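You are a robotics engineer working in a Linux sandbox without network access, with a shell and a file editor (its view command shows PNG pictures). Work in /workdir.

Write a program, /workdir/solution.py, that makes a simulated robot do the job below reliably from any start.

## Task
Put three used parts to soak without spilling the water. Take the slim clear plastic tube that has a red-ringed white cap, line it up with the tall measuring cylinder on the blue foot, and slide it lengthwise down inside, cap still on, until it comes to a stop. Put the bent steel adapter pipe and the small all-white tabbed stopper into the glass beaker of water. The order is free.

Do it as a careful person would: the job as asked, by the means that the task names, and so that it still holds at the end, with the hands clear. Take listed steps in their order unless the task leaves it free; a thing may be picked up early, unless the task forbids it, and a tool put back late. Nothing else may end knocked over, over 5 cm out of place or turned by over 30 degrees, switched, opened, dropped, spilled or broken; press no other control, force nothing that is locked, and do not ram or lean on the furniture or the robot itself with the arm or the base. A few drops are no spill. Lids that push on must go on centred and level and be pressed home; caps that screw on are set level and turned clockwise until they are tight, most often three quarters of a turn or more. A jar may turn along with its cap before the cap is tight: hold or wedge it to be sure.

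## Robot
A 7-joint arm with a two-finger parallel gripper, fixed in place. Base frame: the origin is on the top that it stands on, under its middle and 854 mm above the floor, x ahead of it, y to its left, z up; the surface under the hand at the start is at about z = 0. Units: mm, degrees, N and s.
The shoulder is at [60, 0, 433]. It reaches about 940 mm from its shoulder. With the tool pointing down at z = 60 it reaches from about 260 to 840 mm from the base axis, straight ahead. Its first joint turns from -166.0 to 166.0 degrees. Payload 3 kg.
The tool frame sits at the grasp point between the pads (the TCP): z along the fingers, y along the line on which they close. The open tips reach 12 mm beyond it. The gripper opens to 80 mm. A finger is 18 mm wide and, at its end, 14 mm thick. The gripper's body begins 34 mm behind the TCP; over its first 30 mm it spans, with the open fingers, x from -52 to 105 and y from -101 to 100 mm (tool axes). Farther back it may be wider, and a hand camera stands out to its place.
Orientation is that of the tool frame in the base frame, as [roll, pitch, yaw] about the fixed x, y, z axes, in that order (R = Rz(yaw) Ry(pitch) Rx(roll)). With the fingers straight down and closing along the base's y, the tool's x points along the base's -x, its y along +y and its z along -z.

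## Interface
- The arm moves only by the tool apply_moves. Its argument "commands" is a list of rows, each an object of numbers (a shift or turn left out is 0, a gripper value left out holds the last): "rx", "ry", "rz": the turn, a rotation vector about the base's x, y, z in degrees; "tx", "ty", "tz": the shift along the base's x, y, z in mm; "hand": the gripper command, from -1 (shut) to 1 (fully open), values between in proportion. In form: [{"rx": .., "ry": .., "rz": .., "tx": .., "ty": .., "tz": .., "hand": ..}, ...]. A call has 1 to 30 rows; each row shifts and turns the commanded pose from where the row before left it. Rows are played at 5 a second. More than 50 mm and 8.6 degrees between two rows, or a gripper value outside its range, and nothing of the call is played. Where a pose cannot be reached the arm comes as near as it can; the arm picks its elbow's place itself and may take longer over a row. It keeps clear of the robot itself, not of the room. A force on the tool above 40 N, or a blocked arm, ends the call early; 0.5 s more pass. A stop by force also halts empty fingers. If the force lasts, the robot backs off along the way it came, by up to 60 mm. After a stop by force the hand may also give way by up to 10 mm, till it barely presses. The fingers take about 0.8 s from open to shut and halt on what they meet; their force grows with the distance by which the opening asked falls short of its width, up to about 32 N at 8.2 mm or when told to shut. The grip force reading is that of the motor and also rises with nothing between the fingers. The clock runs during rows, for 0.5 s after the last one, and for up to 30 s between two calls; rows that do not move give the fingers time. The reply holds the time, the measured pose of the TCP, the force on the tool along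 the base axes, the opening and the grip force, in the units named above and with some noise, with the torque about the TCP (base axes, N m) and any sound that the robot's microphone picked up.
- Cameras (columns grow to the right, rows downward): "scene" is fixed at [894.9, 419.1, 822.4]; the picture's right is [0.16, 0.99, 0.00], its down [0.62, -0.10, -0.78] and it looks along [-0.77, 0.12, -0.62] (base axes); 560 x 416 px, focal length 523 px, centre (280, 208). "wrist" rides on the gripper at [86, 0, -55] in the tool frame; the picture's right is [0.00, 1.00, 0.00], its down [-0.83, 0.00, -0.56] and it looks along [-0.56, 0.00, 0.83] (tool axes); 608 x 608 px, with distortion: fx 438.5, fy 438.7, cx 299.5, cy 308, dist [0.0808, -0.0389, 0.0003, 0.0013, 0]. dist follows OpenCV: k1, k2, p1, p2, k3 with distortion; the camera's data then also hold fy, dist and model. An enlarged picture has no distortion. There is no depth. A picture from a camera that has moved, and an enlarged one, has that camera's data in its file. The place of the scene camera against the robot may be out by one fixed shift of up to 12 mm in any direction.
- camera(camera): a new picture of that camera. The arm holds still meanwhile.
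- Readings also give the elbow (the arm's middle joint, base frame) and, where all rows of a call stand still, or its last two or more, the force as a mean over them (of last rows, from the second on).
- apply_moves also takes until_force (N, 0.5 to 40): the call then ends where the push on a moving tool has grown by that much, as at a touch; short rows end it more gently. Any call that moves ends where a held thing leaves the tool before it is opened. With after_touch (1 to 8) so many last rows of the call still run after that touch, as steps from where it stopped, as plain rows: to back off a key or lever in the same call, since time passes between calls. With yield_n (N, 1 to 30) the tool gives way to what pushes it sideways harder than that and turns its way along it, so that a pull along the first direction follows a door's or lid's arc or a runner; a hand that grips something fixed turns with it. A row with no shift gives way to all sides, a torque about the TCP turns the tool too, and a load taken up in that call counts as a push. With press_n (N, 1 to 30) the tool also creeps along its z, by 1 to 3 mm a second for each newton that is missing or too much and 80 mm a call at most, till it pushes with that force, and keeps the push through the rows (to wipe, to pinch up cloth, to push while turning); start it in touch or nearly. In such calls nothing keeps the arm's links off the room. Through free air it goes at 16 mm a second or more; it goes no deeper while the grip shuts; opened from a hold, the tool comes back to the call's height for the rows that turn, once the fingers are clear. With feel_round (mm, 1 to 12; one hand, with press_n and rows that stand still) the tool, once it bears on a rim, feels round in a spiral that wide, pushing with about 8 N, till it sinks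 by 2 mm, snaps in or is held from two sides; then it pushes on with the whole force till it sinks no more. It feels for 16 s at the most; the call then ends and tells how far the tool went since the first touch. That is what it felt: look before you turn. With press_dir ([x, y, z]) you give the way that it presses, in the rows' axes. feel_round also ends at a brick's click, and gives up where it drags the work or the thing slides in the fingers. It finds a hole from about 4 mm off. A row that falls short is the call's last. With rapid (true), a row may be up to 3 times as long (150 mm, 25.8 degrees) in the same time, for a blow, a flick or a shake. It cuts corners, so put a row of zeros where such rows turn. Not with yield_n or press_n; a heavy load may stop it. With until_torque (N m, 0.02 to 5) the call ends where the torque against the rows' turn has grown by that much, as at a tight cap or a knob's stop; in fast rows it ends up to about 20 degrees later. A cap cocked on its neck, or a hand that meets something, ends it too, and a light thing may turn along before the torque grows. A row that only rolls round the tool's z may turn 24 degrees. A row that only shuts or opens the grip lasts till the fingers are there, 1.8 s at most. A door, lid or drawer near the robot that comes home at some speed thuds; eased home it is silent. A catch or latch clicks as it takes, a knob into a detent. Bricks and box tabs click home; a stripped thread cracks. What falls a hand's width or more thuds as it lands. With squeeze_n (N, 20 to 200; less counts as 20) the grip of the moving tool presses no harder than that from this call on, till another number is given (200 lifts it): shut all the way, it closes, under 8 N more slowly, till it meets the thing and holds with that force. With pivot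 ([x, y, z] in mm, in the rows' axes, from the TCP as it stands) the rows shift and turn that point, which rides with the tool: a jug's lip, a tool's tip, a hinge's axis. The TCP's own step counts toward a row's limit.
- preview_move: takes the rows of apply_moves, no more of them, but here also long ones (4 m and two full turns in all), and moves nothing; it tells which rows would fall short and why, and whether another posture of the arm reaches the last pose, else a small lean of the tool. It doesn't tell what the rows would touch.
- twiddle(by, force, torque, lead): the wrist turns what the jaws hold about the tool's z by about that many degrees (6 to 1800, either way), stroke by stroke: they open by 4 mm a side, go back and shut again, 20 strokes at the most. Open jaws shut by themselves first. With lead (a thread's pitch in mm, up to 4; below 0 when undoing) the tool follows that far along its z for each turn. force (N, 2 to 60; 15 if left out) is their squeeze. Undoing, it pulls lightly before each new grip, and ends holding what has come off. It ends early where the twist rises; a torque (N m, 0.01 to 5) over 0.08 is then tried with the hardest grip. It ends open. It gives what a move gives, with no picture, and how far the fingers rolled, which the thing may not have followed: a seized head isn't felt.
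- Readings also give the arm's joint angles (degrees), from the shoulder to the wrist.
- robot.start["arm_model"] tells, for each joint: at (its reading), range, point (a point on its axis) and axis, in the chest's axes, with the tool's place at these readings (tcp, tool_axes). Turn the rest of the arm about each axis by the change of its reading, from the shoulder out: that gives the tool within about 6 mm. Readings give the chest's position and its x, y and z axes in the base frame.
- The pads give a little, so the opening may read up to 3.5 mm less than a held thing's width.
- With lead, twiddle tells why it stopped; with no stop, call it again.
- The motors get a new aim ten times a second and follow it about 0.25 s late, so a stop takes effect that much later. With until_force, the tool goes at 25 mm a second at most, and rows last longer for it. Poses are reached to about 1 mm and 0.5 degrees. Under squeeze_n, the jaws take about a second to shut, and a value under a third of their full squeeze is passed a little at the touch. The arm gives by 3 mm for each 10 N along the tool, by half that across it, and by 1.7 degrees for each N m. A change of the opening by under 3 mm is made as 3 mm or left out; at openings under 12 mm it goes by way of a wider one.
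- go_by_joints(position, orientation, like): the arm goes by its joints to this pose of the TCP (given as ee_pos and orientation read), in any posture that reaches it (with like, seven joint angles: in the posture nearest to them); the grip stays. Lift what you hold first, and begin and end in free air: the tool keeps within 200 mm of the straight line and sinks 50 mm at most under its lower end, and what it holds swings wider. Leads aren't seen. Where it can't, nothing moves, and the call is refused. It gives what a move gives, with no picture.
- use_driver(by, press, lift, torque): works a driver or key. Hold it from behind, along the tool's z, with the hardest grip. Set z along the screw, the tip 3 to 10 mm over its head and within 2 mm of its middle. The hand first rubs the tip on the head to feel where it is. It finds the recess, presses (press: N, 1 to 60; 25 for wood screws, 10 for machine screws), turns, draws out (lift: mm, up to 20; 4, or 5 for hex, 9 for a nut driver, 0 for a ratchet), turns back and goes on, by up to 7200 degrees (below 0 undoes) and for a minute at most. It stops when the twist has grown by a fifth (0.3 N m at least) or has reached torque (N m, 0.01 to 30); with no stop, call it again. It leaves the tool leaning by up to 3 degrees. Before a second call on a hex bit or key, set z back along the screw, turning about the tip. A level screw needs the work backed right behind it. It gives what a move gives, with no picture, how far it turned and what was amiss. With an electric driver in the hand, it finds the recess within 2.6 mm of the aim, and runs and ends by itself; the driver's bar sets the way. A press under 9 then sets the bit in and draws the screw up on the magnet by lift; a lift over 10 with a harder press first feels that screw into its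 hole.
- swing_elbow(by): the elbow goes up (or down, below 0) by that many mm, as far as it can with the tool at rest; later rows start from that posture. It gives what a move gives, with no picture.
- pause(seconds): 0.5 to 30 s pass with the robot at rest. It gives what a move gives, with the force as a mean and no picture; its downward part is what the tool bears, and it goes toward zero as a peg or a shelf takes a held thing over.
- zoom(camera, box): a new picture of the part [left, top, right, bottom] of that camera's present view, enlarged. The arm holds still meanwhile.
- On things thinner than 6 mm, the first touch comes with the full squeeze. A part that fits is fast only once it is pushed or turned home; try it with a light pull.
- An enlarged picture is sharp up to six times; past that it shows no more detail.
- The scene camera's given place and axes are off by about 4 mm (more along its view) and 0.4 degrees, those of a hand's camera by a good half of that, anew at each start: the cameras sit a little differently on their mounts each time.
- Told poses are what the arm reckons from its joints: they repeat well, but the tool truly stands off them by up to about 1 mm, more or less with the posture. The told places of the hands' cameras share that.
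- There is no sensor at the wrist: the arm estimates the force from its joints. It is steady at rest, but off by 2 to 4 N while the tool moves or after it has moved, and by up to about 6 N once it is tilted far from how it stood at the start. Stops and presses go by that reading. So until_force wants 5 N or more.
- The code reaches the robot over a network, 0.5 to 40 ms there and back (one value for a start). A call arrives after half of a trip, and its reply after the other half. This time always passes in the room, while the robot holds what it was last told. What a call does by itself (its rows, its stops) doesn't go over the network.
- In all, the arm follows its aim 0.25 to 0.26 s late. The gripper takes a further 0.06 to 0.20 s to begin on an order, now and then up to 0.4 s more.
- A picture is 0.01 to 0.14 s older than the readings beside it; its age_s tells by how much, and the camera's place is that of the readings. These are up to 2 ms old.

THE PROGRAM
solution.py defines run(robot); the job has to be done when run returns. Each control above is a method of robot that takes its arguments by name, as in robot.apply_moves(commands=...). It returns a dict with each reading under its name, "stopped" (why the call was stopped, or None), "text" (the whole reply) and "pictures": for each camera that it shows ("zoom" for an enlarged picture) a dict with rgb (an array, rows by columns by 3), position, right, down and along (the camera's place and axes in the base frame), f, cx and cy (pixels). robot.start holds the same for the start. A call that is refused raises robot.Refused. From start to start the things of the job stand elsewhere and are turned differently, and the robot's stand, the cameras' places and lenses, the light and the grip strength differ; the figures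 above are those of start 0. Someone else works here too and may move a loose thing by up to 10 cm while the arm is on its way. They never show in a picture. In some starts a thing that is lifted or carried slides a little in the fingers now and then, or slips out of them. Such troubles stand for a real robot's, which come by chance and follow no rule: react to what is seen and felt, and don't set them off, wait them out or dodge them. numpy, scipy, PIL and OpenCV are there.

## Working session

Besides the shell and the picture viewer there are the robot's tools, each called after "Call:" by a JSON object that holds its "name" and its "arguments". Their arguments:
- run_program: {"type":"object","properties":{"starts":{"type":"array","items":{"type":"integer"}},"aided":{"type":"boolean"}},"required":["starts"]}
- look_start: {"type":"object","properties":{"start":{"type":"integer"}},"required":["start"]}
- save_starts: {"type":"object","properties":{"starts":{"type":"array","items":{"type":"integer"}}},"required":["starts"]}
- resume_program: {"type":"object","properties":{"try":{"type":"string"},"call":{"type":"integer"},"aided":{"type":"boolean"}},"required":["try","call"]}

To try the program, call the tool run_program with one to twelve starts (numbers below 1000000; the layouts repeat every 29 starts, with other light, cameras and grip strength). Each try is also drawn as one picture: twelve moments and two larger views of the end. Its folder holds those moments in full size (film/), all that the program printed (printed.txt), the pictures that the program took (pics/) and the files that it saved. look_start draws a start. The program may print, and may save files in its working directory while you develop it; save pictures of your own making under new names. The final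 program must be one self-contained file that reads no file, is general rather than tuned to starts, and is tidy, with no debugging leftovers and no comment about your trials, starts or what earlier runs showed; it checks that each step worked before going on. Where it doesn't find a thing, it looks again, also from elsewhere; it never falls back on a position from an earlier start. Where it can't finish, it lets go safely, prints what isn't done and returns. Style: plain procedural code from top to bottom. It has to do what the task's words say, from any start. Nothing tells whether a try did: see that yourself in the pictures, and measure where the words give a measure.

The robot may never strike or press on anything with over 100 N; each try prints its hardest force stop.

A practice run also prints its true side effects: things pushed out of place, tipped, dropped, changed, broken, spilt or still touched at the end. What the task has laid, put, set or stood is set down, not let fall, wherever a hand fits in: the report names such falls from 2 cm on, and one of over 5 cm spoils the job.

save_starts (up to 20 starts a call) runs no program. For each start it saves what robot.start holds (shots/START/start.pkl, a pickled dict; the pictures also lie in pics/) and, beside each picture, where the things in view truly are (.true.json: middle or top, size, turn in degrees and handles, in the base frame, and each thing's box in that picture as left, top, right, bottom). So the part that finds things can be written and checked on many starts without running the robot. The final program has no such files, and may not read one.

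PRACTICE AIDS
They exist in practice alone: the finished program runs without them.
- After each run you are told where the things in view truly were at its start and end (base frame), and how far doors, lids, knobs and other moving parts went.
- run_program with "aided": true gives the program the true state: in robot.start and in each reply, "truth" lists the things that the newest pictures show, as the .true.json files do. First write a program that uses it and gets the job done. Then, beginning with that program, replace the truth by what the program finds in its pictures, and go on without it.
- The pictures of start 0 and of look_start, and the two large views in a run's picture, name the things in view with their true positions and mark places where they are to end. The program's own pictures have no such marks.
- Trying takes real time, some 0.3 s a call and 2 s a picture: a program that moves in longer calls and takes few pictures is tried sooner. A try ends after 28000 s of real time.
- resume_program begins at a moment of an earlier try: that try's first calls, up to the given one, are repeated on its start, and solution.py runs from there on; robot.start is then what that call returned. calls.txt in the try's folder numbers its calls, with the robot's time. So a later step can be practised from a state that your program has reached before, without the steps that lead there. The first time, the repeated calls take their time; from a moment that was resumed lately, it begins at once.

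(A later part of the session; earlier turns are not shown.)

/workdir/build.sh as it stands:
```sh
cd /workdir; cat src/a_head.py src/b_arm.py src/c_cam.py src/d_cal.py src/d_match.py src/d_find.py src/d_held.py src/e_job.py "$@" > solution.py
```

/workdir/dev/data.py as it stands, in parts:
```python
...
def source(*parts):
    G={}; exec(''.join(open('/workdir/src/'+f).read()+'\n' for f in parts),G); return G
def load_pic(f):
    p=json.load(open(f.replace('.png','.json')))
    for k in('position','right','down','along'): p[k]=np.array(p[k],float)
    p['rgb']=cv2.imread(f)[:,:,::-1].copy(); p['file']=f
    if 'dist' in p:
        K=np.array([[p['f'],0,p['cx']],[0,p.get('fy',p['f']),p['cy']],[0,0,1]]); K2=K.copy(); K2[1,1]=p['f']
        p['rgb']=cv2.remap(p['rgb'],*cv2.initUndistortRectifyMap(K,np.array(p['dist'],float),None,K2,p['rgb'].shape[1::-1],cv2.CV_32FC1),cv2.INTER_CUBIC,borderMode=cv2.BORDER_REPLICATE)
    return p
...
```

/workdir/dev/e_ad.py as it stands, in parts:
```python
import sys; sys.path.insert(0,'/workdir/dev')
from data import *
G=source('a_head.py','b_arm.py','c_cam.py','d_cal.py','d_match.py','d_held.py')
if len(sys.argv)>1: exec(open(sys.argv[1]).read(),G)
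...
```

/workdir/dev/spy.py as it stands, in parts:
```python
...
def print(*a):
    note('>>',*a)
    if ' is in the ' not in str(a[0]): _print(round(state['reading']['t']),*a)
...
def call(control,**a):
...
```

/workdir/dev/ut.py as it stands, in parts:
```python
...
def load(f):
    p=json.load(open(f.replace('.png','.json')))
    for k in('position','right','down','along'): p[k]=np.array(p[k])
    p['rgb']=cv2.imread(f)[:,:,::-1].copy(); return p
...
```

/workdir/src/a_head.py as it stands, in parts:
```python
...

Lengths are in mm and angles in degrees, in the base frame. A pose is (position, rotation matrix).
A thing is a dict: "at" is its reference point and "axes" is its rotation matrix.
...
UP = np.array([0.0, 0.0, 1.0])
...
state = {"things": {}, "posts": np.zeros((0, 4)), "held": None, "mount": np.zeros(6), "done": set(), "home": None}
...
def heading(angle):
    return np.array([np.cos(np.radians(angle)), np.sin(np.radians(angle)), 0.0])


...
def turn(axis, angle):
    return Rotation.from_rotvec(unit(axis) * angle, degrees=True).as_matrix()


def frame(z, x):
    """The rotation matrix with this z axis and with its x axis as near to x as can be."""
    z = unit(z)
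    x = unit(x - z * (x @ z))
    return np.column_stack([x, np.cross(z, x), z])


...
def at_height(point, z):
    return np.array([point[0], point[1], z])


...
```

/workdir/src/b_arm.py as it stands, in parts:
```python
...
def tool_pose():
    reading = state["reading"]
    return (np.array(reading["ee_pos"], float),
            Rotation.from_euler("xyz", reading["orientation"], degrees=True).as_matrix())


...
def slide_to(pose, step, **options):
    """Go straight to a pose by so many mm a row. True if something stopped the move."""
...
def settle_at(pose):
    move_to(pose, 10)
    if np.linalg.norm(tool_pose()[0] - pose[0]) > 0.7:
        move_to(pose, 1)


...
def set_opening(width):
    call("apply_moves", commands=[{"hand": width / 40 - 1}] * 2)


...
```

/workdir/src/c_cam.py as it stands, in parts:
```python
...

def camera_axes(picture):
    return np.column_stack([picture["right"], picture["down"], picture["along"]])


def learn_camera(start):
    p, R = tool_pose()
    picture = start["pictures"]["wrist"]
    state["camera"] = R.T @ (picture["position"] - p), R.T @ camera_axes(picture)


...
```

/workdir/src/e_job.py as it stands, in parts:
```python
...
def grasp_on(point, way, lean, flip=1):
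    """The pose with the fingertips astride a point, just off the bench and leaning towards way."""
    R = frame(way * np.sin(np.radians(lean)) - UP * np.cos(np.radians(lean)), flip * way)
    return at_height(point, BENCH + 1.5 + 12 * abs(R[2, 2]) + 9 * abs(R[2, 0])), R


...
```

View /tmp/m.png

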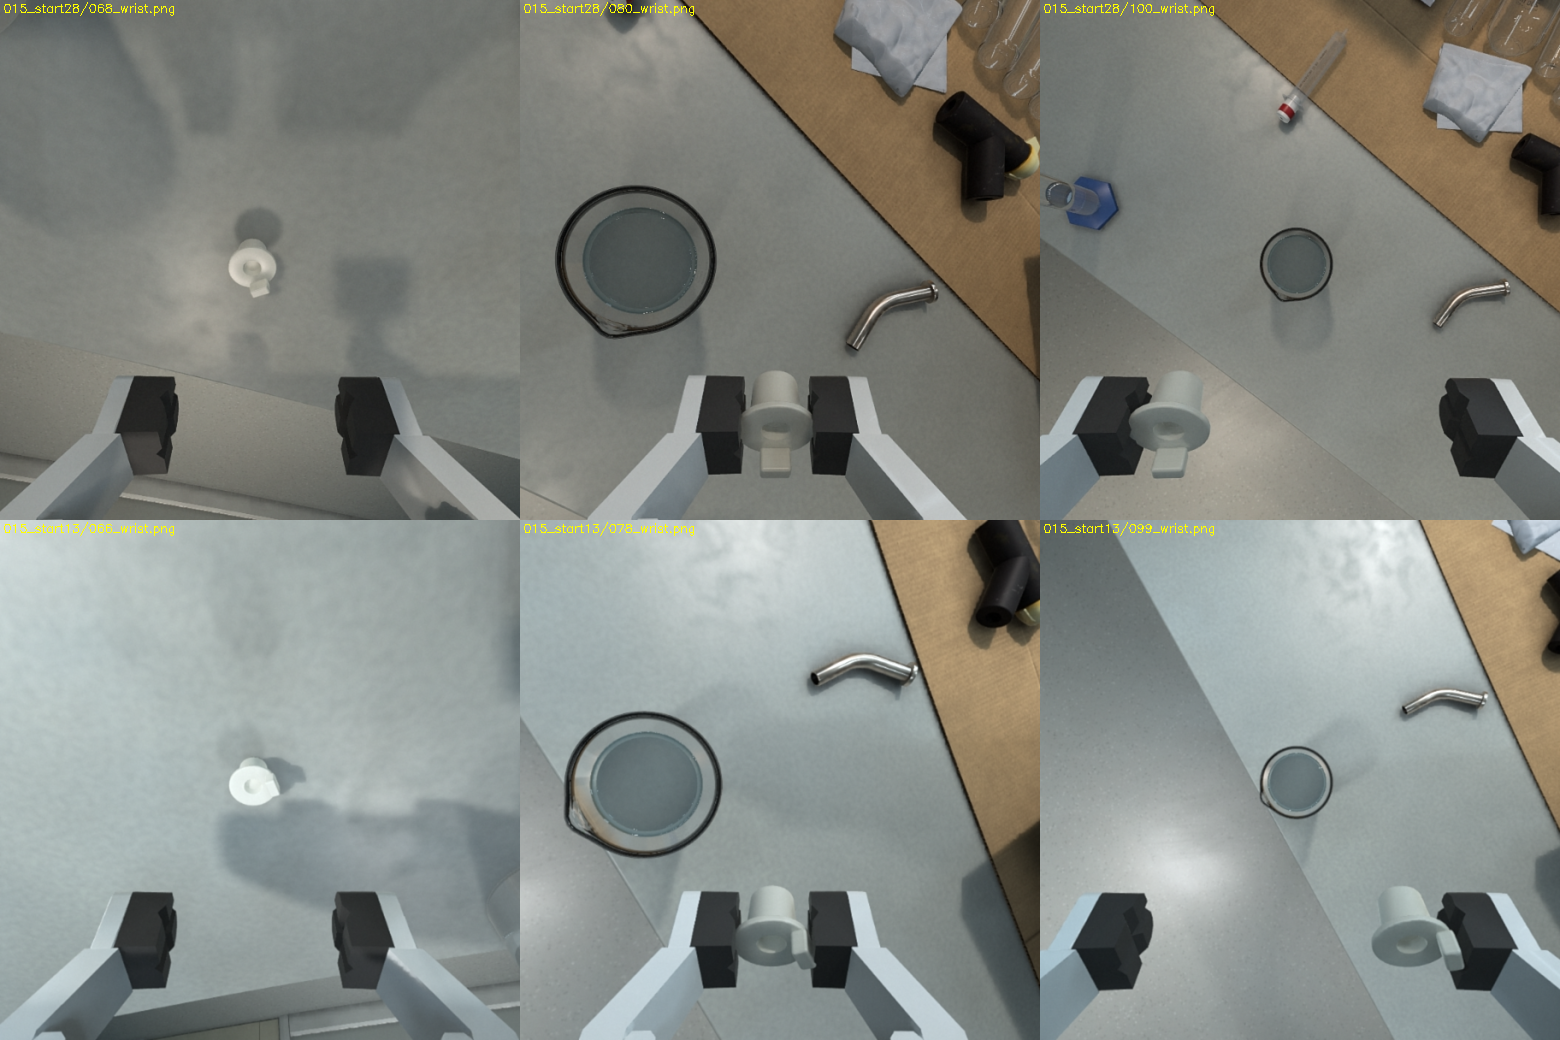

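```bash
cd /workdir; python3 - <<'E'
import cv2,numpy as np
a=cv2.imread('runs/015_start28/pics/080_wrist.png')[410:590,200:400]
b=cv2.imread('runs/015_start28/pics/100_wrist.png')[410:590,30:230]
c=cv2.imread('runs/015_start13/pics/099_wrist.png')[410:590,370:570]
d=cv2.imread('runs/015_start13/pics/078_wrist.png')[410:590,200:400]
e=cv2.imread('runs/015_start28/pics/068_wrist.png')[410:590,80:280]
import glob
f=cv2.imread(sorted(glob.glob('runs/014_start0/pics/077_wrist.png'))[0])[410:590,200:400]
g=lambda x:(255*(cv2.resize(x,None,fx=2.7,fy=2.7,interpolation=cv2.INTER_CUBIC)/255.)**0.6).astype(np.uint8)
cv2.imwrite('/tmp/m.png',np.vstack([np.hstack([g(a),g(b),g(e)]),np.hstack([g(d),g(c),g(f)])]))
E
grep -n "squeeze\|def grasp_on" -A3 old/src_aided/*.py | head -40; grep -n "def working_grasps" -A10 old/src_aided/*.py | head -20; grep -n "def let_go" -A10 old/src_aided/*.py
```

```text
old/src_aided/e_job.py:3:def grasp_on(point, way, lean, flip=1):
old/src_aided/e_job.py-4-    """The pose with the fingertips astride a point, just off the bench and leaning towards way."""
old/src_aided/e_job.py-5-    R = frame(way * np.sin(np.radians(lean)) - UP * np.cos(np.radians(lean)), flip * way)
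old/src_aided/e_job.py-6-    return at_height(point, BENCH + 1.5 + 12 * abs(R[2, 2]) + 9 * abs(R[2, 0])), R
old/src_aided/e_job.py:16:def working_grasps(name, thing):
old/src_aided/e_job.py-17-    """Grasps from which a part can go into its vessel: the long parts are taken by one end."""
old/src_aided/e_job.py-18-    at, axes = thing["at"], thing["axes"]
old/src_aided/e_job.py-19-    if name == "stopper":
old/src_aided/e_job.py-20-        return [option_for(grasp_on(at - heading(side) * 5 * np.sin(np.radians(lean)), heading(side), lean, flip),
old/src_aided/e_job.py-21-                           lean / 4, release=25)
old/src_aided/e_job.py-22-                for side, lean, flip in product(bearing(at) + np.arange(0, 360, 15), (0, 12, 24, 38), (1, -1))]
old/src_aided/e_job.py-23-    if name == "tube":
old/src_aided/e_job.py-24-        ends = [(at + (TABS - 4.5) * axes[:, 0], axes[:, 0], 0, 34, True)]
old/src_aided/e_job.py-25-    else:
old/src_aided/e_job.py-26-        ends = [(at + (LEG - 11) * axes[:, 0], -axes[:, 0], 0, 19, False),
old/src_aided/e_job.py:90:def let_go(opening):
old/src_aided/e_job.py-91-    """Open the fingers and note where that leaves the thing."""
old/src_aided/e_job.py-92-    p, R = tool_pose()
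old/src_aided/e_job.py-93-    held, state["held"] = state["held"], None
old/src_aided/e_job.py-94-    state["things"][held["name"]] = {"at": p + R @ held["at"], "axes": R @ held["axes"]}
old/src_aided/e_job.py-95-    set_opening(opening)
old/src_aided/e_job.py-96-
old/src_aided/e_job.py-97-
old/src_aided/e_job.py-98-def displaced(name, thing, offset, angle):
old/src_aided/e_job.py-99-    """A thing turned about its middle and shifted."""
old/src_aided/e_job.py-100-    middle = middle_of(name, thing)
```

View /tmp/m.png

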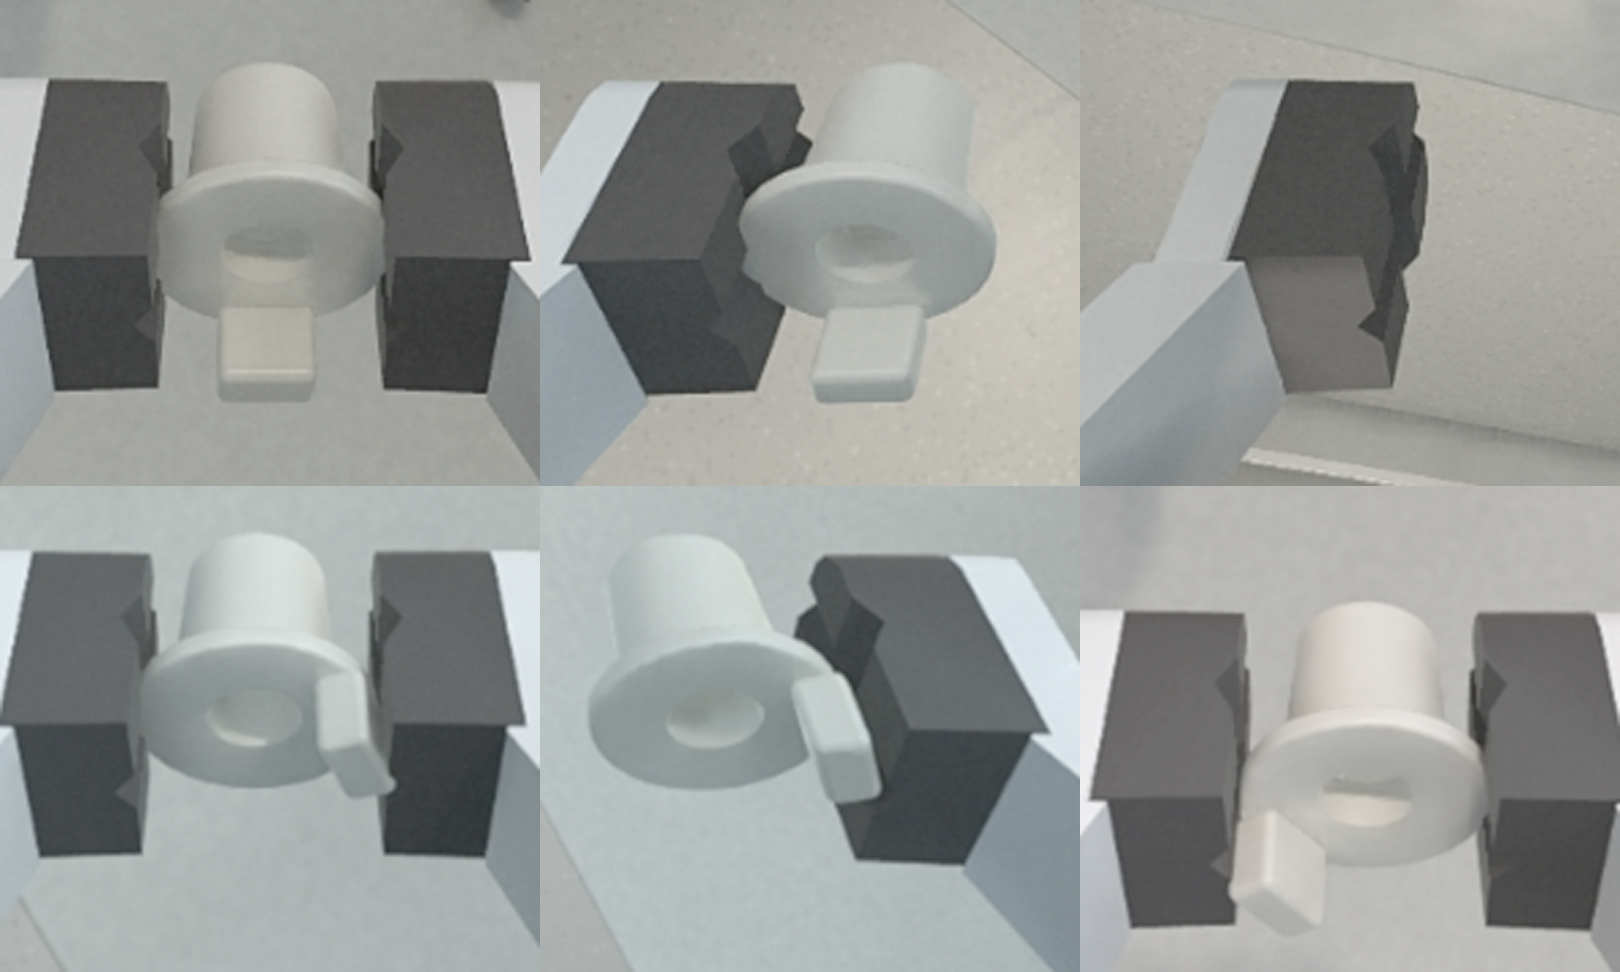

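```bash
cd /workdir; cat > dev/x2.py <<'E'

import itertools
def truth(n='white tabbed stopper'):
    for t in state['reading'].get('truth',[]):
        if t['name']==n: return t
def run(robot):
    state["robot"], state["reading"] = robot, robot.start
    call('pause',seconds=.5); call('camera',camera='wrist')
    rng=np.random.default_rng(SEED); p0,R0=tool_pose(); home=np.array(truth()['centre'])
    for dz,sq in CONFIGS:
        out=''
        for i in range(N):
            t=truth(); c=np.array(t['centre'])
            if t['tilt']>20: print(dz,sq,out,'tipped'); return
            R=turn(UP,rng.uniform(-35,35))@R0; p=at_height(c+rng.uniform(-1.5,1.5,3),9.5+dz)
            slide_to((p+25*UP,R),20); settle_at((p+8*UP,R)); slide_to((p,R),4)
            call('apply_moves',commands=[{'hand':-1}]*2,squeeze_n=sq); w,f=state['reading']['width'],state['reading']['gripper_force']
            R2=turn(UP,rng.uniform(-35,35))@R0; q=at_height(home,p[2])
            slide_to((p+30*UP,R),12); slide_to((q+30*UP,R2),20); call('pause',seconds=8); slide_to((q+0.5*UP,R2),5)
            a=np.array(truth()['centre']); set_opening(44); b=np.array(truth()['centre']); slide_to((q+25*UP,R2),10); e=np.array(truth()['centre'])
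            rel=(t['yaw']-np.degrees(np.arctan2(R[1,0],R[0,0])))%360
            out+=f" {rel:.0f}:{w:.1f}/{f:.0f}"+(f"D{np.linalg.norm(b-a):.0f}" if np.linalg.norm(b-a)>2.5 else '')
            if e[2]>15:
                out+='STUCK'; call('camera',camera='wrist')
                for k in range(4):
                    slide_to((q+(4-1.5*k-dz)*UP,R2),5); slide_to((q-(1.5*k+dz)*UP,R2),1,until_force=10); slide_to((tool_pose()[0]+8*R2[:,0],R2),2); slide_to((q+25*UP,R2),10)
                    if truth()['centre'][2]<15: out+=f'off{k}'; break
                else: print(dz,sq,out,'stays'); return
        print(dz,sq,out)
SEED=1; N=10; CONFIGS=[(0,20),(4,200),(4,20),(0,200)]
E
bash build.sh dev/x2.py; sed -n 52,60p runs/015_start28/calls.txt
```

```text
52 70.2 s apply_moves
53 71.1 s apply_moves
54 72.2 s apply_moves
55 73.3 s apply_moves
56 75.7 s apply_moves
57 76.7 s pause
58 76.7 s camera
59 78.1 s apply_moves
60 80.8 s apply_moves
```

Call:
{"name": "resume_program", "arguments": {"try": "015_start28", "call": 58, "aided": true}}

```text
start 28: the program ran to its end; ended at 944 s after 422 calls; force stops 0; side effects: none; picture: runs/016_start28/film.png
truly, at the start (base frame, mm): plastic reservoir tube middle [366.0, 497.0, 9.0], turned -135.0 degrees; measuring cylinder middle [251.0, 788.0, 121.0], turned -81.0 degrees; white tabbed stopper middle [8.0, 518.0, 6.0], turned 88.0 degrees; lab beaker middle [143.0, 557.0, 44.0], turned -31.0 degrees; bent steel adapter middle [68.0, 359.0, 5.0], turned -135.0 degrees
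truly, at the end (base frame, mm): plastic reservoir tube middle [366.0, 497.0, 9.0], turned -135.0 degrees; measuring cylinder middle [251.0, 788.0, 121.0], turned -81.0 degrees; white tabbed stopper middle [9.0, 518.0, 6.0], turned 110.0 degrees; lab beaker middle [147.0, 558.0, 44.0], turned -30.0 degrees; red-ringed cap middle [325.0, 539.0, 9.0], turned -135.0 degrees; long-port rubber valve middle [203.0, 255.0, 15.0], turned 145.0 degrees; valve knob middle [188.0, 211.0, 15.0], turned to -0.0 degrees (shut 0.0, open 180.0); small zip bag middle [311.0, 324.0, 6.0]
truly, parts that move: front carton flap turns from 0 (shut) to 180 (open) degrees: 104 at the start, 104 to 104 on the way, 104 at the end; back carton flap turns from 0 (shut) to 180 (open) degrees: 104 at the start, 104 to 104 on the way, 104 at the end; valve knob turns from 0 (shut) to 180 (open) degrees: -0 at the start, -0 to -0 on the way, -0 at the end
0 20  112:18.1/19 104:18.0/19 54:18.2/19 44:18.8/19 12:19.6/19 28:19.7/20 60:18.6/19 38:19.1/18 1:19.2/19 24:19.7/17
4 200  33:19.0/33 42:18.4/33 57:18.1/33 77:17.8/33 134:18.0/33 173:19.0/33 190:19.0/33 243:18.1/33 217:18.7/33 207:19.2/34
4 20  213:19.3/19 246:18.2/19 245:18.2/19 286:18.0/20 276:18.2/18D3 281:18.1/19 280:18.1/18 286:18.0/19 315:18.4/19 295:18.2/19
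0 200  238:18.2/33 195:19.4/33 226:18.2/34 243:18.0/33 258:17.9/33 249:18.0/33 217:18.5/33 198:19.4/33 184:19.1/33 154:19.4/33
```

```bash
cd /workdir; cat > dev/x3.py <<'E'

def truth(n='white tabbed stopper'):
    for t in state['reading'].get('truth',[]):
        if t['name']==n: return t
def rel():
    p,R=tool_pose(); t=truth(); return (R.T@(np.array(t['centre'])-p)).round(1),state['reading']['width']
def run(robot):
    state["robot"], state["reading"] = robot, robot.start
    call('pause',seconds=.5); call('camera',camera='wrist')
    p,R=tool_pose(); print('start',p,rel())
    set_opening(0); print('shut',rel(),state['reading']['gripper_force'])
    slide_to((p+30*UP,R),12); print('lifted',rel())
    slide_to((p+3*UP,R),12); set_opening(25); print('open',rel()); set_opening(44); print('open',rel())
    slide_to((p+30*UP,R),12); print('up',rel(),truth()['centre']); call('camera',camera='wrist')
E
bash build.sh dev/x3.py
```

```text
(no output)
```

Call:
{"name": "resume_program", "arguments": {"try": "015_start28", "call": 60, "aided": true}}

```text
start 28: the program ran to its end; ended at 89 s after 9 calls; force stops 0; side effects: none; picture: runs/017_start28/film.png
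truly, at the start (base frame, mm): plastic reservoir tube middle [366.0, 497.0, 9.0], turned -135.0 degrees; measuring cylinder middle [251.0, 788.0, 121.0], turned -81.0 degrees; white tabbed stopper middle [8.0, 518.0, 6.0], turned 88.0 degrees; lab beaker middle [143.0, 557.0, 44.0], turned -31.0 degrees; bent steel adapter middle [68.0, 359.0, 5.0], turned -135.0 degrees
truly, at the end (base frame, mm): plastic reservoir tube middle [366.0, 497.0, 9.0], turned -135.0 degrees; measuring cylinder middle [251.0, 788.0, 121.0], turned -81.0 degrees; white tabbed stopper middle [8.0, 517.0, 6.0], turned 86.0 degrees; lab beaker middle [143.0, 557.0, 44.0], turned -31.0 degrees; red-ringed cap middle [325.0, 539.0, 9.0], turned -135.0 degrees; long-port rubber valve middle [203.0, 255.0, 15.0], turned 145.0 degrees; valve knob middle [188.0, 211.0, 15.0], turned to -0.0 degrees (shut 0.0, open 180.0); small zip bag middle [311.0, 324.0, 6.0]
truly, parts that move: valve knob turns from 0 (shut) to 180 (open) degrees: -0 at the start, -0 to -0 on the way, -0 at the end
start [  7.9 517.    9.8] (array([-0.3, -0.9,  3.8]), 44.0)
shut (array([ 0.2, -0.1,  4.1]), 17.8) 33.0
lifted (array([ 0. , -0.2,  4.2]), 17.8)
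open (array([0.3, 0.1, 6.9]), 24.7)
open (array([0.3, 0.1, 6.9]), 43.7)
up (array([-0. ,  0. , 33.9]), 43.7) [8.0, 517.0, 6.0]
```

```bash
cd /workdir; cat > dev/x3.py <<'E'

def truth(n='white tabbed stopper'):
    for t in state['reading'].get('truth',[]):
        if t['name']==n: return t
def rel():
    p,R=tool_pose(); t=truth(); return (R.T@(np.array(t['centre'])-p)).round(1),state['reading']['width'],t['yaw'],t['tilt']
def run(robot):
    state["robot"], state["reading"] = robot, robot.start
    call('pause',seconds=.5); call('camera',camera='wrist')
    p,R=tool_pose(); print('start',p,rel(),state['reading']['gripper_force'])
    set_opening(25); print('open',rel()); call('camera',camera='wrist')
    call('pause',seconds=3); print('waited',rel())
    for k in range(3):
        if truth()['centre'][2]<60: break
        call('apply_moves',commands=[{'tz':60},{},{'tz':-60},{}] if k==0 else [{'tz':120},{},{'tz':-120},{}],rapid=True); print('shaken',tool_pose()[0],rel(),truth()['centre'])
E
bash build.sh dev/x3.py; grep -n "SLID" runs/015_start28/notes.txt runs/015_start13/notes.txt | head -3
```

```text
(no output)
```

Call:
{"name": "resume_program", "arguments": {"try": "015_start28", "call": 76, "aided": true}}

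```text
start 28: the program ran to its end; ended at 109 s after 8 calls; force stops 0; side effects: stopper is still touched; picture: runs/018_start28/film.png
truly, at the start (base frame, mm): plastic reservoir tube middle [366.0, 497.0, 9.0], turned -135.0 degrees; measuring cylinder middle [251.0, 788.0, 121.0], turned -81.0 degrees; white tabbed stopper middle [8.0, 518.0, 6.0], turned 88.0 degrees; lab beaker middle [143.0, 557.0, 44.0], turned -31.0 degrees; bent steel adapter middle [68.0, 359.0, 5.0], turned -135.0 degrees
truly, at the end (base frame, mm): plastic reservoir tube middle [366.0, 497.0, 9.0], turned -135.0 degrees; measuring cylinder middle [251.0, 788.0, 121.0], turned -81.0 degrees; white tabbed stopper middle [146.0, 558.0, 86.0], turned 48.0 degrees; lab beaker middle [142.0, 554.0, 44.0], turned -29.0 degrees; bent steel adapter middle [68.0, 359.0, 5.0], turned -135.0 degrees; wide glass flask middle [390.0, 264.0, 31.0], turned -126.0 degrees; paper sachet middle [460.0, 352.0, 4.0], turned -45.0 degrees; narrow glass flask middle [437.0, 296.0, 21.0], turned -130.0 degrees; narrow glass flask middle [339.0, 188.0, 21.0], turned -128.0 degrees; narrow glass flask middle [379.0, 206.0, 21.0], turned -123.0 degrees; narrow glass flask middle [309.0, 156.0, 21.0], turned -134.0 degrees
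start [142.9 553.9  89.5] (array([ 0.8, -0.8,  3.5]), 17.3, 48.0, 1) 33.2
open (array([ 0.4, -4.4,  3.5]), 25.3, 48.0, 3)
waited (array([ 0.4, -4.4,  3.5]), 25.3, 48.0, 2)
shaken [143.3 554.   89.9] (array([ 0.9, -4.7,  3.9]), 25.3, 48.0, 2) [147.0, 557.0, 86.0]
shaken [142.9 554.1  89.8] (array([ 0.5, -4.2,  3.8]), 25.3, 48.0, 2) [146.0, 557.0, 86.0]
shaken [143.  554.4  89.8] (array([ 0. , -4.7,  3.8]), 25.3, 48.0, 2) [146.0, 558.0, 86.0]
```

```bash
cd /workdir; cat > dev/x2.py <<'E'

def truth(n='white tabbed stopper'):
    for t in state['reading'].get('truth',[]):
        if t['name']==n: return t
def rel():
    p,R=tool_pose(); t=truth(); return R.T@(np.array(t['centre'])-p)
def run(robot):
    state["robot"], state["reading"] = robot, robot.start
    call('pause',seconds=.5); call('camera',camera='wrist')
    rng=np.random.default_rng(SEED); p0,R0=tool_pose(); home=np.array(truth()['centre'])
    for dz,sq in CONFIGS:
        out=''
        for i in range(N):
            t=truth(); c=np.array(t['centre'])
            if t['tilt']>20: print(dz,sq,out,'tipped'); return
            R=turn(UP,rng.uniform(-12,12))@R0; p=at_height(c+rng.uniform(-1,1,3),9.8+dz)
            slide_to((p+25*UP,R),20); settle_at((p+8*UP,R)); slide_to((p,R),4)
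            call('apply_moves',commands=[{'hand':-1}]*2,squeeze_n=sq); ws=[state['reading']['width']]; r0=rel()
            q=at_height(home,p[2]); T=turn(R[:,1],-35)@R
            for pose,step in (((p+70*UP,R),12),((p+170*UP,R),28),((p+(30,30,185),T),28),((q+170*UP,R),28),((q+70*UP,R),28),((q+3*UP,R),8)):
                slide_to(pose,step); ws.append(state['reading']['width'])
                if pose[1] is T: call('pause',seconds=3)
            d=rel()-r0
            set_opening(25); set_opening(44); slide_to((q+25*UP,R),10); e=np.array(truth()['centre'])
            out+=" |"+(f"{ws[0]}" if np.ptp(ws)<.25 else str(ws))+(str(d.round()) if np.abs(d).max()>1.6 else '')
            if e[2]>15:
                out+='STUCK'; call('camera',camera='wrist')
                for k in range(4):
                    slide_to((q+(4-1.5*k-dz)*UP,R),5); slide_to((q-(1.5*k+dz)*UP,R),1,until_force=10); slide_to((tool_pose()[0]+8*R[:,0],R),2); slide_to((q+25*UP,R),10)
                    if truth()['centre'][2]<15: out+=f'off{k}'; break
                else: print(dz,sq,out,'stays'); return
        print(dz,sq,out)
SEED=1; N=8; CONFIGS=[(0,200),(0,20),(4,200),(4,20)]
E
bash build.sh dev/x2.py
```

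```text
(no output)
```

Call:
{"name": "resume_program", "arguments": {"try": "015_start28", "call": 58, "aided": true}}

```text
start 28: the program ran to its end; ended at 798 s after 466 calls; force stops 0; side effects: none; picture: runs/019_start28/film.png
truly, at the start (base frame, mm): plastic reservoir tube middle [366.0, 497.0, 9.0], turned -135.0 degrees; measuring cylinder middle [251.0, 788.0, 121.0], turned -81.0 degrees; white tabbed stopper middle [8.0, 518.0, 6.0], turned 88.0 degrees; lab beaker middle [143.0, 557.0, 44.0], turned -31.0 degrees; bent steel adapter middle [68.0, 359.0, 5.0], turned -135.0 degrees
truly, at the end (base frame, mm): plastic reservoir tube middle [366.0, 497.0, 9.0], turned -135.0 degrees; measuring cylinder middle [251.0, 788.0, 121.0], turned -81.0 degrees; white tabbed stopper middle [10.0, 518.0, 6.0], turned 81.0 degrees; lab beaker middle [143.0, 557.0, 44.0], turned -31.0 degrees; red-ringed cap middle [325.0, 539.0, 9.0], turned -135.0 degrees; long-port rubber valve middle [203.0, 255.0, 15.0], turned 145.0 degrees; valve knob middle [188.0, 211.0, 15.0], turned to -0.0 degrees (shut 0.0, open 180.0); small zip bag middle [311.0, 324.0, 6.0]
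truly, parts that move: valve knob turns from 0 (shut) to 180 (open) degrees: -0 at the start, -0 to -0 on the way, -0 at the end
0 200  |17.9 |17.9 |17.9 |18.0 |18.0 |17.8[ 3.  0. -0.] |17.9 |18.1
0 20  |18.2 |18.5 |18.2 |18.2 |18.4 |18.1 |18.4 |18.2
4 200  |17.8 |17.8 |17.8 |17.8 |17.8 |17.8 |[18.1, 18.1, 18.1, 17.8, 17.8, 17.8, 17.8] |17.9
4 20  |18.2 |18.1 |18.1[ 2. -1.  1.] |18.1 |18.4 |18.2 |18.0 |18.1
```

```bash
cd /workdir; cat > dev/x3.py <<'E'

def truth(n='white tabbed stopper'):
    for t in state['reading'].get('truth',[]):
        if t['name']==n: return t
def rel():
    p,R=tool_pose(); t=truth(); return (R.T@(np.array(t['centre'])-p)).round(1),state['reading']['width'],t['yaw'],t['tilt']
def run(robot):
    state["robot"], state["reading"] = robot, robot.start
    call('pause',seconds=.5); call('camera',camera='wrist')
    p,R=tool_pose(); print('start',p,rel(),state['reading']['gripper_force'])
    for k in range(4):
        call('pause',seconds=4); print(rel())
E
bash build.sh dev/x3.py
```

```text
(no output)
```

Call:
{"name": "resume_program", "arguments": {"try": "015_start28", "call": 66, "aided": true}}

```text
start 28: the program ran to its end; ended at 108 s after 6 calls; force stops 0; side effects: stopper is still touched; picture: runs/020_start28/film.png
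truly, at the start (base frame, mm): plastic reservoir tube middle [366.0, 497.0, 9.0], turned -135.0 degrees; measuring cylinder middle [251.0, 788.0, 121.0], turned -81.0 degrees; white tabbed stopper middle [8.0, 518.0, 6.0], turned 88.0 degrees; lab beaker middle [143.0, 557.0, 44.0], turned -31.0 degrees; bent steel adapter middle [68.0, 359.0, 5.0], turned -135.0 degrees
truly, at the end (base frame, mm): plastic reservoir tube middle [366.0, 497.0, 9.0], turned -135.0 degrees; measuring cylinder middle [251.0, 788.0, 121.0], turned -81.0 degrees; white tabbed stopper middle [99.0, 529.0, 190.0], turned 101.0 degrees; lab beaker middle [143.0, 557.0, 44.0], turned -31.0 degrees; bent steel adapter middle [68.0, 359.0, 5.0], turned -135.0 degrees; red-ringed cap middle [325.0, 539.0, 9.0], turned -135.0 degrees; long-port rubber valve middle [203.0, 255.0, 15.0], turned 145.0 degrees; small zip bag middle [311.0, 324.0, 6.0]; valve knob middle [188.0, 211.0, 15.0], turned to -0.0 degrees (shut 0.0, open 180.0); wide glass flask middle [390.0, 264.0, 31.0], turned -126.0 degrees; narrow glass flask middle [437.0, 296.0, 21.0], turned -130.0 degrees; paper sachet middle [460.0, 352.0, 4.0], turned -45.0 degrees
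truly, parts that move: valve knob turns from 0 (shut) to 180 (open) degrees: -0 at the start, -0 to -0 on the way, -0 at the end
start [ 96.7 529.7 192.2] (array([ 0.7, -0.4,  3.2]), 18.1, 102.0, 39) 33.0
(array([0.7, 0.6, 3.5]), 18.1, 102.0, 39)
(array([ 0.7, -0.4,  3.2]), 18.1, 101.0, 39)
(array([0.7, 0.6, 3.5]), 18.1, 101.0, 39)
(array([ 0.7, -0.4,  3.2]), 18.1, 101.0, 39)
```

Call:
{"name": "resume_program", "arguments": {"try": "015_start13", "call": 64, "aided": true}}

```text
start 13: the program ran to its end; ended at 106 s after 6 calls; force stops 0; side effects: stopper is still touched; picture: runs/021_start13/film.png
truly, at the start (base frame, mm): plastic reservoir tube middle [610.0, 142.0, 9.0], turned 180.0 degrees; measuring cylinder middle [734.0, 224.0, 121.0], turned 162.0 degrees; white tabbed stopper middle [433.0, 325.0, 6.0], turned 91.0 degrees; lab beaker middle [307.0, 454.0, 44.0], turned -91.0 degrees; bent steel adapter middle [302.0, 255.0, 5.0], turned 180.0 degrees
truly, at the end (base frame, mm): plastic reservoir tube middle [610.0, 142.0, 9.0], turned 180.0 degrees; measuring cylinder middle [734.0, 224.0, 121.0], turned 162.0 degrees; white tabbed stopper middle [260.0, 443.0, 189.0], turned -177.0 degrees; lab beaker middle [307.0, 454.0, 44.0], turned -91.0 degrees; bent steel adapter middle [302.0, 255.0, 5.0], turned 180.0 degrees; long-port rubber valve middle [324.0, 87.0, 15.0], turned 100.0 degrees; valve knob middle [282.0, 66.0, 15.0], turned to -0.0 degrees (shut 0.0, open 180.0)
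truly, parts that move: front carton flap turns from 0 (shut) to 180 (open) degrees: 104 at the start, 104 to 104 on the way, 104 at the end; back carton flap turns from 0 (shut) to 180 (open) degrees: 104 at the start, 104 to 104 on the way, 104 at the end; valve knob turns from 0 (shut) to 180 (open) degrees: -0 at the start, -0 to -0 on the way, -0 at the end
start [257.9 444.9 192.5] (array([ 0.3, -0.5,  4.5]), 18.9, -176.0, 38) 45.0
(array([ 0.3, -0.5,  4.5]), 18.9, -176.0, 38)
(array([ 0.3, -0.5,  4.5]), 18.9, -177.0, 38)
(array([ 0.3, -0.5,  4.5]), 18.9, -177.0, 38)
(array([ 0.3, -0.5,  4.5]), 18.9, -177.0, 38)
```

```bash
cd /workdir; cat > /tmp/g.py <<'E'
import sys; sys.path.insert(0,'/workdir/dev')
from data import *
G=source('a_head.py','b_arm.py','c_cam.py','d_cal.py','d_match.py','d_held.py')
st=pickle.load(open('shots/28/start.pkl','rb')); G['state']['reading']=st; G['learn_camera'](st); c,A=G['state']['camera']; print(c)
G['state']['mount']=np.array([-0.14,-0.58,2.77,0.1,0.09,-0.19])
ims=[]
for f,x0,ys in (('068',9,(-45,-10)),('080',9,(-25,25)),('080',0,(-25,25))):
    p=load_pic(f'runs/015_start28/pics/{f}_wrist.png'); R=G['camera_axes'](p)@A.T; P=p['position']-R@c
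    y,z=np.meshgrid(np.arange(ys[0],ys[1],.08),np.arange(20,-22,-.08))
    px=G['project'](p,P+np.dstack([0*y+x0,y,z])@R.T).astype(np.float32)
    im=(255*(cv2.remap(p['rgb'][:,:,::-1].copy(),px,None,cv2.INTER_CUBIC)/255.)**.6).astype(np.uint8)
    for k in range(-20,20,4):
        r=int((20-k)/.08); cv2.line(im,(0,r),(30,r),(0,255,0),1); cv2.putText(im,str(k),(32,r+4),0,.45,(0,255,0),1); im[r,::8]=(0,255,0)
    ims.append(im)
cv2.imwrite('/tmp/m.png',np.hstack(ims))
E
python3 /tmp/g.py
```

```text
[ 85.9  -0.9 -54. ]
```

View /tmp/m.png

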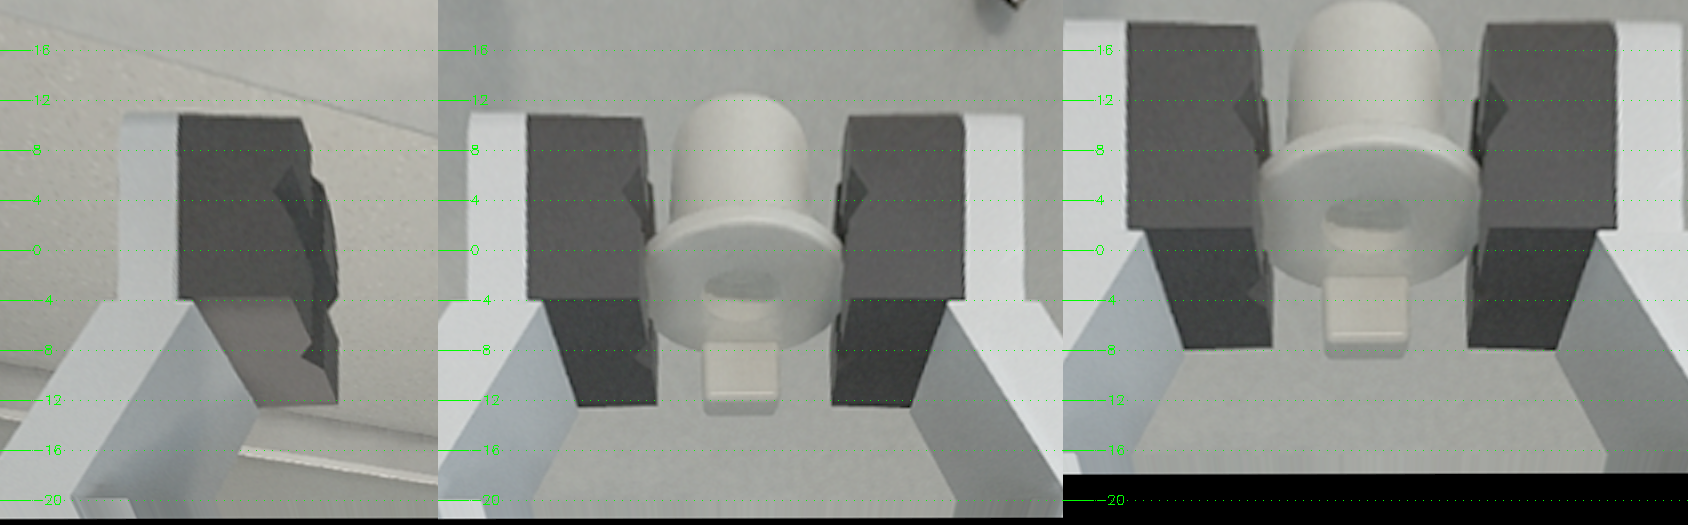

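```bash
cd /workdir; sed -n 70,80p runs/015_start13/calls.txt | tr '\n' ';'; cat > dev/x3.py <<'E'

def truth(n='white tabbed stopper'):
    for t in state['reading'].get('truth',[]):
        if t['name']==n: return t
def rel():
    p,R=tool_pose(); t=truth(); return p.round(1),(R.T@(np.array(t['centre'])-p)).round(1),t['tilt'],state['reading']['ft_force']
def run(robot):
    state["robot"], state["reading"] = robot, robot.start
    call('pause',seconds=.5); call('camera',camera='wrist')
    p,R=tool_pose(); print('start',rel(),state['reading']['width'])
    home=np.array([8,518,10.]) if p[0]<200 else np.array([433,325,10.])
    set_opening(25); slide_to((at_height(p,170),R),20); slide_to((at_height(home,170),R),20); slide_to((at_height(home,20),R),20); set_opening(44); print('over',rel())
    slide_to((at_height(home,4),R),1,until_force=8); print('down',rel())
    for k in range(3):
        slide_to((tool_pose()[0]+8*R[:,0],R),3); print('drag',rel())
    slide_to((tool_pose()[0]+40*UP,R),10); print('up',rel()); call('camera',camera='wrist')
E
bash build.sh dev/x3.py
```

```text
70 91.8 s apply_moves;71 92.9 s apply_moves;72 93.6 s apply_moves;73 94.7 s apply_moves;74 97.3 s apply_moves;75 98.4 s apply_moves;76 100.0 s apply_moves;77 102.5 s apply_moves;78 104.0 s apply_moves;79 104.3 s preview_move;80 105.6 s apply_moves;
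```

Call:
{"name": "resume_program", "arguments": {"try": "015_start28", "call": 76, "aided": true}}

```text
start 28: the program ran to its end; ended at 116 s after 13 calls; force stops 0; side effects: stopper is still touched; picture: runs/022_start28/film.png
truly, at the start (base frame, mm): plastic reservoir tube middle [366.0, 497.0, 9.0], turned -135.0 degrees; measuring cylinder middle [251.0, 788.0, 121.0], turned -81.0 degrees; white tabbed stopper middle [8.0, 518.0, 6.0], turned 88.0 degrees; lab beaker middle [143.0, 557.0, 44.0], turned -31.0 degrees; bent steel adapter middle [68.0, 359.0, 5.0], turned -135.0 degrees
truly, at the end (base frame, mm): plastic reservoir tube middle [366.0, 497.0, 9.0], turned -135.0 degrees; measuring cylinder middle [251.0, 788.0, 121.0], turned -81.0 degrees; white tabbed stopper middle [36.0, 513.0, 46.0], turned 48.0 degrees; lab beaker middle [143.0, 557.0, 44.0], turned -31.0 degrees; bent steel adapter middle [68.0, 359.0, 5.0], turned -135.0 degrees; red-ringed cap middle [325.0, 539.0, 9.0], turned -135.0 degrees; long-port rubber valve middle [203.0, 255.0, 15.0], turned 145.0 degrees; small zip bag middle [311.0, 324.0, 6.0]; wide glass flask middle [390.0, 264.0, 31.0], turned -126.0 degrees; narrow glass flask middle [339.0, 188.0, 21.0], turned -128.0 degrees; narrow glass flask middle [309.0, 156.0, 21.0], turned -134.0 degrees
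start (array([142.9, 553.9,  89.5]), array([ 0.8, -0.8,  3.5]), 1, [-2.3, -0.4, 1.3]) 17.3
over (array([  7.6, 518.3,  19.8]), array([  0.4, -14.2,   3.8]), 2, [-2.0, -0.2, -0.2])
down (array([  7.3, 518.8,   9.5]), array([  1.1, -14. ,   3.5]), 0, [-2.3, -0.2, 1.6])
drag (array([ 14.2, 513.6,   9.5]), array([  0.1, -13.7,   3.4]), 1, [-3.4, 0.1, 0.5])
drag (array([ 20.4, 507.9,   9.6]), array([  0.9, -13.9,   3.6]), 0, [-3.1, 0.6, 0.8])
drag (array([ 26.6, 503.3,   9.5]), array([  0.5, -14.2,   3.5]), 0, [-2.4, 0.8, 0.4])
up (array([ 26.4, 503.1,  49.7]), array([  1. , -13.8,   3.6]), 1, [-2.0, 0.6, -0.7])
```

```bash
cd /workdir; sed -i "s/slide_to((tool_pose()\[0\]+8\*R\[:,0\],R),3); print/slide_to((tool_pose()[0]+8*R[:,0],R),1.5,press_n=15); print/" dev/x3.py; bash build.sh dev/x3.py
```

```text
(no output)
```

Call:
{"name": "resume_program", "arguments": {"try": "015_start28", "call": 76, "aided": true}}

```text
start 28: the program ran to its end; ended at 118 s after 13 calls; force stops 0; side effects: stopper is still touched; picture: runs/023_start28/film.png
truly, at the start (base frame, mm): plastic reservoir tube middle [366.0, 497.0, 9.0], turned -135.0 degrees; measuring cylinder middle [251.0, 788.0, 121.0], turned -81.0 degrees; white tabbed stopper middle [8.0, 518.0, 6.0], turned 88.0 degrees; lab beaker middle [143.0, 557.0, 44.0], turned -31.0 degrees; bent steel adapter middle [68.0, 359.0, 5.0], turned -135.0 degrees
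truly, at the end (base frame, mm): plastic reservoir tube middle [366.0, 497.0, 9.0], turned -135.0 degrees; measuring cylinder middle [251.0, 788.0, 121.0], turned -81.0 degrees; white tabbed stopper middle [35.0, 514.0, 38.0], turned 48.0 degrees; lab beaker middle [143.0, 557.0, 44.0], turned -31.0 degrees; bent steel adapter middle [68.0, 359.0, 5.0], turned -135.0 degrees; red-ringed cap middle [325.0, 539.0, 9.0], turned -135.0 degrees; long-port rubber valve middle [203.0, 255.0, 15.0], turned 145.0 degrees; small zip bag middle [311.0, 324.0, 6.0]; wide glass flask middle [390.0, 264.0, 31.0], turned -126.0 degrees; narrow glass flask middle [339.0, 188.0, 21.0], turned -128.0 degrees; narrow glass flask middle [309.0, 156.0, 21.0], turned -134.0 degrees
start (array([142.9, 553.9,  89.5]), array([ 0.8, -0.8,  3.5]), 1, [-2.3, -0.4, 1.3]) 17.3
over (array([  7.6, 518.3,  19.8]), array([  0.4, -14.2,   3.8]), 2, [-2.0, -0.2, -0.2])
down (array([  7.3, 518.8,   9.5]), array([  1.1, -14. ,   3.5]), 0, [-2.3, -0.2, 1.6])
drag (array([ 11.1, 517.9,   8.7]), array([  0.5, -13.4,   2.7]), 5, [-6.9, 4.1, 13.8])
drag (array([ 17.4, 513.1,   8.2]), array([  0.3, -13.1,   1.2]), 12, [-6.9, 5.1, 13.2])
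drag (array([ 22.3, 509.2,   8.3]), array([  0.5, -13.1,   1.3]), 13, [-8.9, 7.5, 13.0])
up (array([ 25.2, 503.6,  40.6]), array([  0.9, -14.3,   2.4]), 6, [-2.6, -0.3, -0.4])
```

Call:
{"name": "resume_program", "arguments": {"try": "015_start13", "call": 74, "aided": true}}

```text
start 13: the program ran to its end; ended at 116 s after 13 calls; force stops 2, the hardest at 40 N; side effects: none; picture: runs/024_start13/film.png
truly, at the start (base frame, mm): plastic reservoir tube middle [610.0, 142.0, 9.0], turned 180.0 degrees; measuring cylinder middle [734.0, 224.0, 121.0], turned 162.0 degrees; white tabbed stopper middle [433.0, 325.0, 6.0], turned 91.0 degrees; lab beaker middle [307.0, 454.0, 44.0], turned -91.0 degrees; bent steel adapter middle [302.0, 255.0, 5.0], turned 180.0 degrees
truly, at the end (base frame, mm): plastic reservoir tube middle [610.0, 142.0, 9.0], turned 180.0 degrees; measuring cylinder middle [734.0, 224.0, 121.0], turned 162.0 degrees; white tabbed stopper middle [426.0, 320.0, 6.0], turned 140.0 degrees; lab beaker middle [307.0, 454.0, 44.0], turned -91.0 degrees; bent steel adapter middle [302.0, 255.0, 5.0], turned 180.0 degrees; red-ringed cap middle [611.0, 201.0, 9.0], turned 180.0 degrees; small zip bag middle [449.0, 59.0, 6.0]; long-port rubber valve middle [324.0, 87.0, 15.0], turned 100.0 degrees; valve knob middle [282.0, 66.0, 15.0], turned to -0.0 degrees (shut 0.0, open 180.0); wide glass flask middle [462.0, -39.0, 31.0], turned -172.0 degrees; paper sachet middle [574.0, -27.0, 4.0], turned -90.0 degrees; narrow glass flask middle [518.0, -50.0, 21.0], turned -175.0 degrees; narrow glass flask middle [373.0, -57.0, 21.0], turned -173.0 degrees; narrow glass flask middle [414.0, -72.0, 21.0], turned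 -168.0 degrees; narrow glass flask middle [328.0, -58.0, 21.0], turned -179.0 degrees; narrow glass flask middle [284.0, -65.0, 21.0], turned 175.0 degrees
truly, parts that move: valve knob turns from 0 (shut) to 180 (open) degrees: -0 at the start, -0 to -0 on the way, -0 at the end
start (array([308.2, 451.1,  88.9]), array([ 0.5, -0.7,  4.9]), 0, [1.2, -0.2, -0.7]) 18.9
over (array([432.9, 325.1,  20.3]), array([ 0.3, 11.6,  4.3]), 1, [0.9, -1.3, 0.0])
down (array([432.9, 325.2,  10.5]), array([ 0. , 10.3,  4.5]), 1, [-0.1, -0.5, 2.7])
drag (array([434.6, 322.4,   8.2]), array([-3.2, 10.4,  2.2]), 0, [-1.2, -1.3, 3.0])
drag (array([437.8, 320.8,   8.1]), array([-5.2, 10.6,  2.1]), 0, [-4.7, 8.0, 9.6])
drag (array([439.5, 317.2,   8.3]), array([-9.2, 10.3,  2.4]), 0, [1.0, -0.9, 0.9])
up (array([439.2, 316.9,  47.9]), array([-9.1,  9.7, 42. ]), 0, [1.3, 0.2, 0.0])
```

```bash
cd /workdir; cat > dev/x2.py <<'E'

def truth(n='white tabbed stopper'):
    for t in state['reading'].get('truth',[]):
        if t['name']==n: return t
def rel():
    p,R=tool_pose(); t=truth(); return R.T@(np.array(t['centre'])-p)
def run(robot):
    state["robot"], state["reading"] = robot, robot.start
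    call('pause',seconds=.5); call('camera',camera='wrist')
    rng=np.random.default_rng(SEED); p0,R0=tool_pose(); home=np.array(truth()['centre']); base=np.degrees(np.arctan2(R0[1,0],R0[0,0]))
    for lean,sq in CONFIGS:
        out=''
        for i in range(N):
            t=truth(); c=np.array(t['centre'])
            if t['tilt']>20: out+=' L'
            way=heading(base+rng.uniform(-25,25)); p,R=grasp_on(c+rng.uniform(-1.5,1.5,3)-way*5*np.sin(np.radians(lean)),way,lean); p[2]+=rng.uniform(0,1)
            slide_to((p+25*UP,R),20); settle_at((p+8*UP,R)); slide_to((p,R),4)
            call('apply_moves',commands=[{'hand':-1}]*2,squeeze_n=sq); ws=[state['reading']['width']]; r0=rel()
            q=at_height(home,p[2])+(p-c)*(1,1,0); R2=turn(UP,rng.uniform(-25,25))@R; V=frame(-UP,R[:,0]); T=turn(UP,40)@turn(R[:,1],-38)@V
            for pose,step in (((p+70*UP,R),12),((p+170*UP,R),28),((p+(30,30,185),T),28),((q+170*UP,turn(UP,-30)@V),28),((q+120*UP,turn(UP,-30)@V),10),((q+90*UP,turn(UP,-30)@V),4),((q+50*UP,R2),28),((q+3*UP,R2),8)):
                slide_to(pose,step); ws.append(state['reading']['width'])
                if pose[1] is T: call('pause',seconds=2)
            d=rel()-r0
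            set_opening(25); set_opening(44); slide_to((q+25*UP,R2),10); e=np.array(truth()['centre'])
            out+=" |"+(f"{ws[0]}" if np.ptp(ws)<.25 else f"{ws[0]}>{ws[-1]}")+(str(d.round()) if np.abs(d).max()>1.9 else '')
            if e[2]>15: print(lean,sq,out,'STUCK'); return
        print(lean,sq,out)
SEED=2; N=20; CONFIGS=[(32,20),(32,200),(0,20),(0,200)]
E
bash build.sh dev/x2.py; grep -n camera runs/015_start13/calls.txt | sed -n 11,13p
```

```text
47:47 64.4 s camera
56:56 72.7 s camera
66:66 87.8 s camera
```

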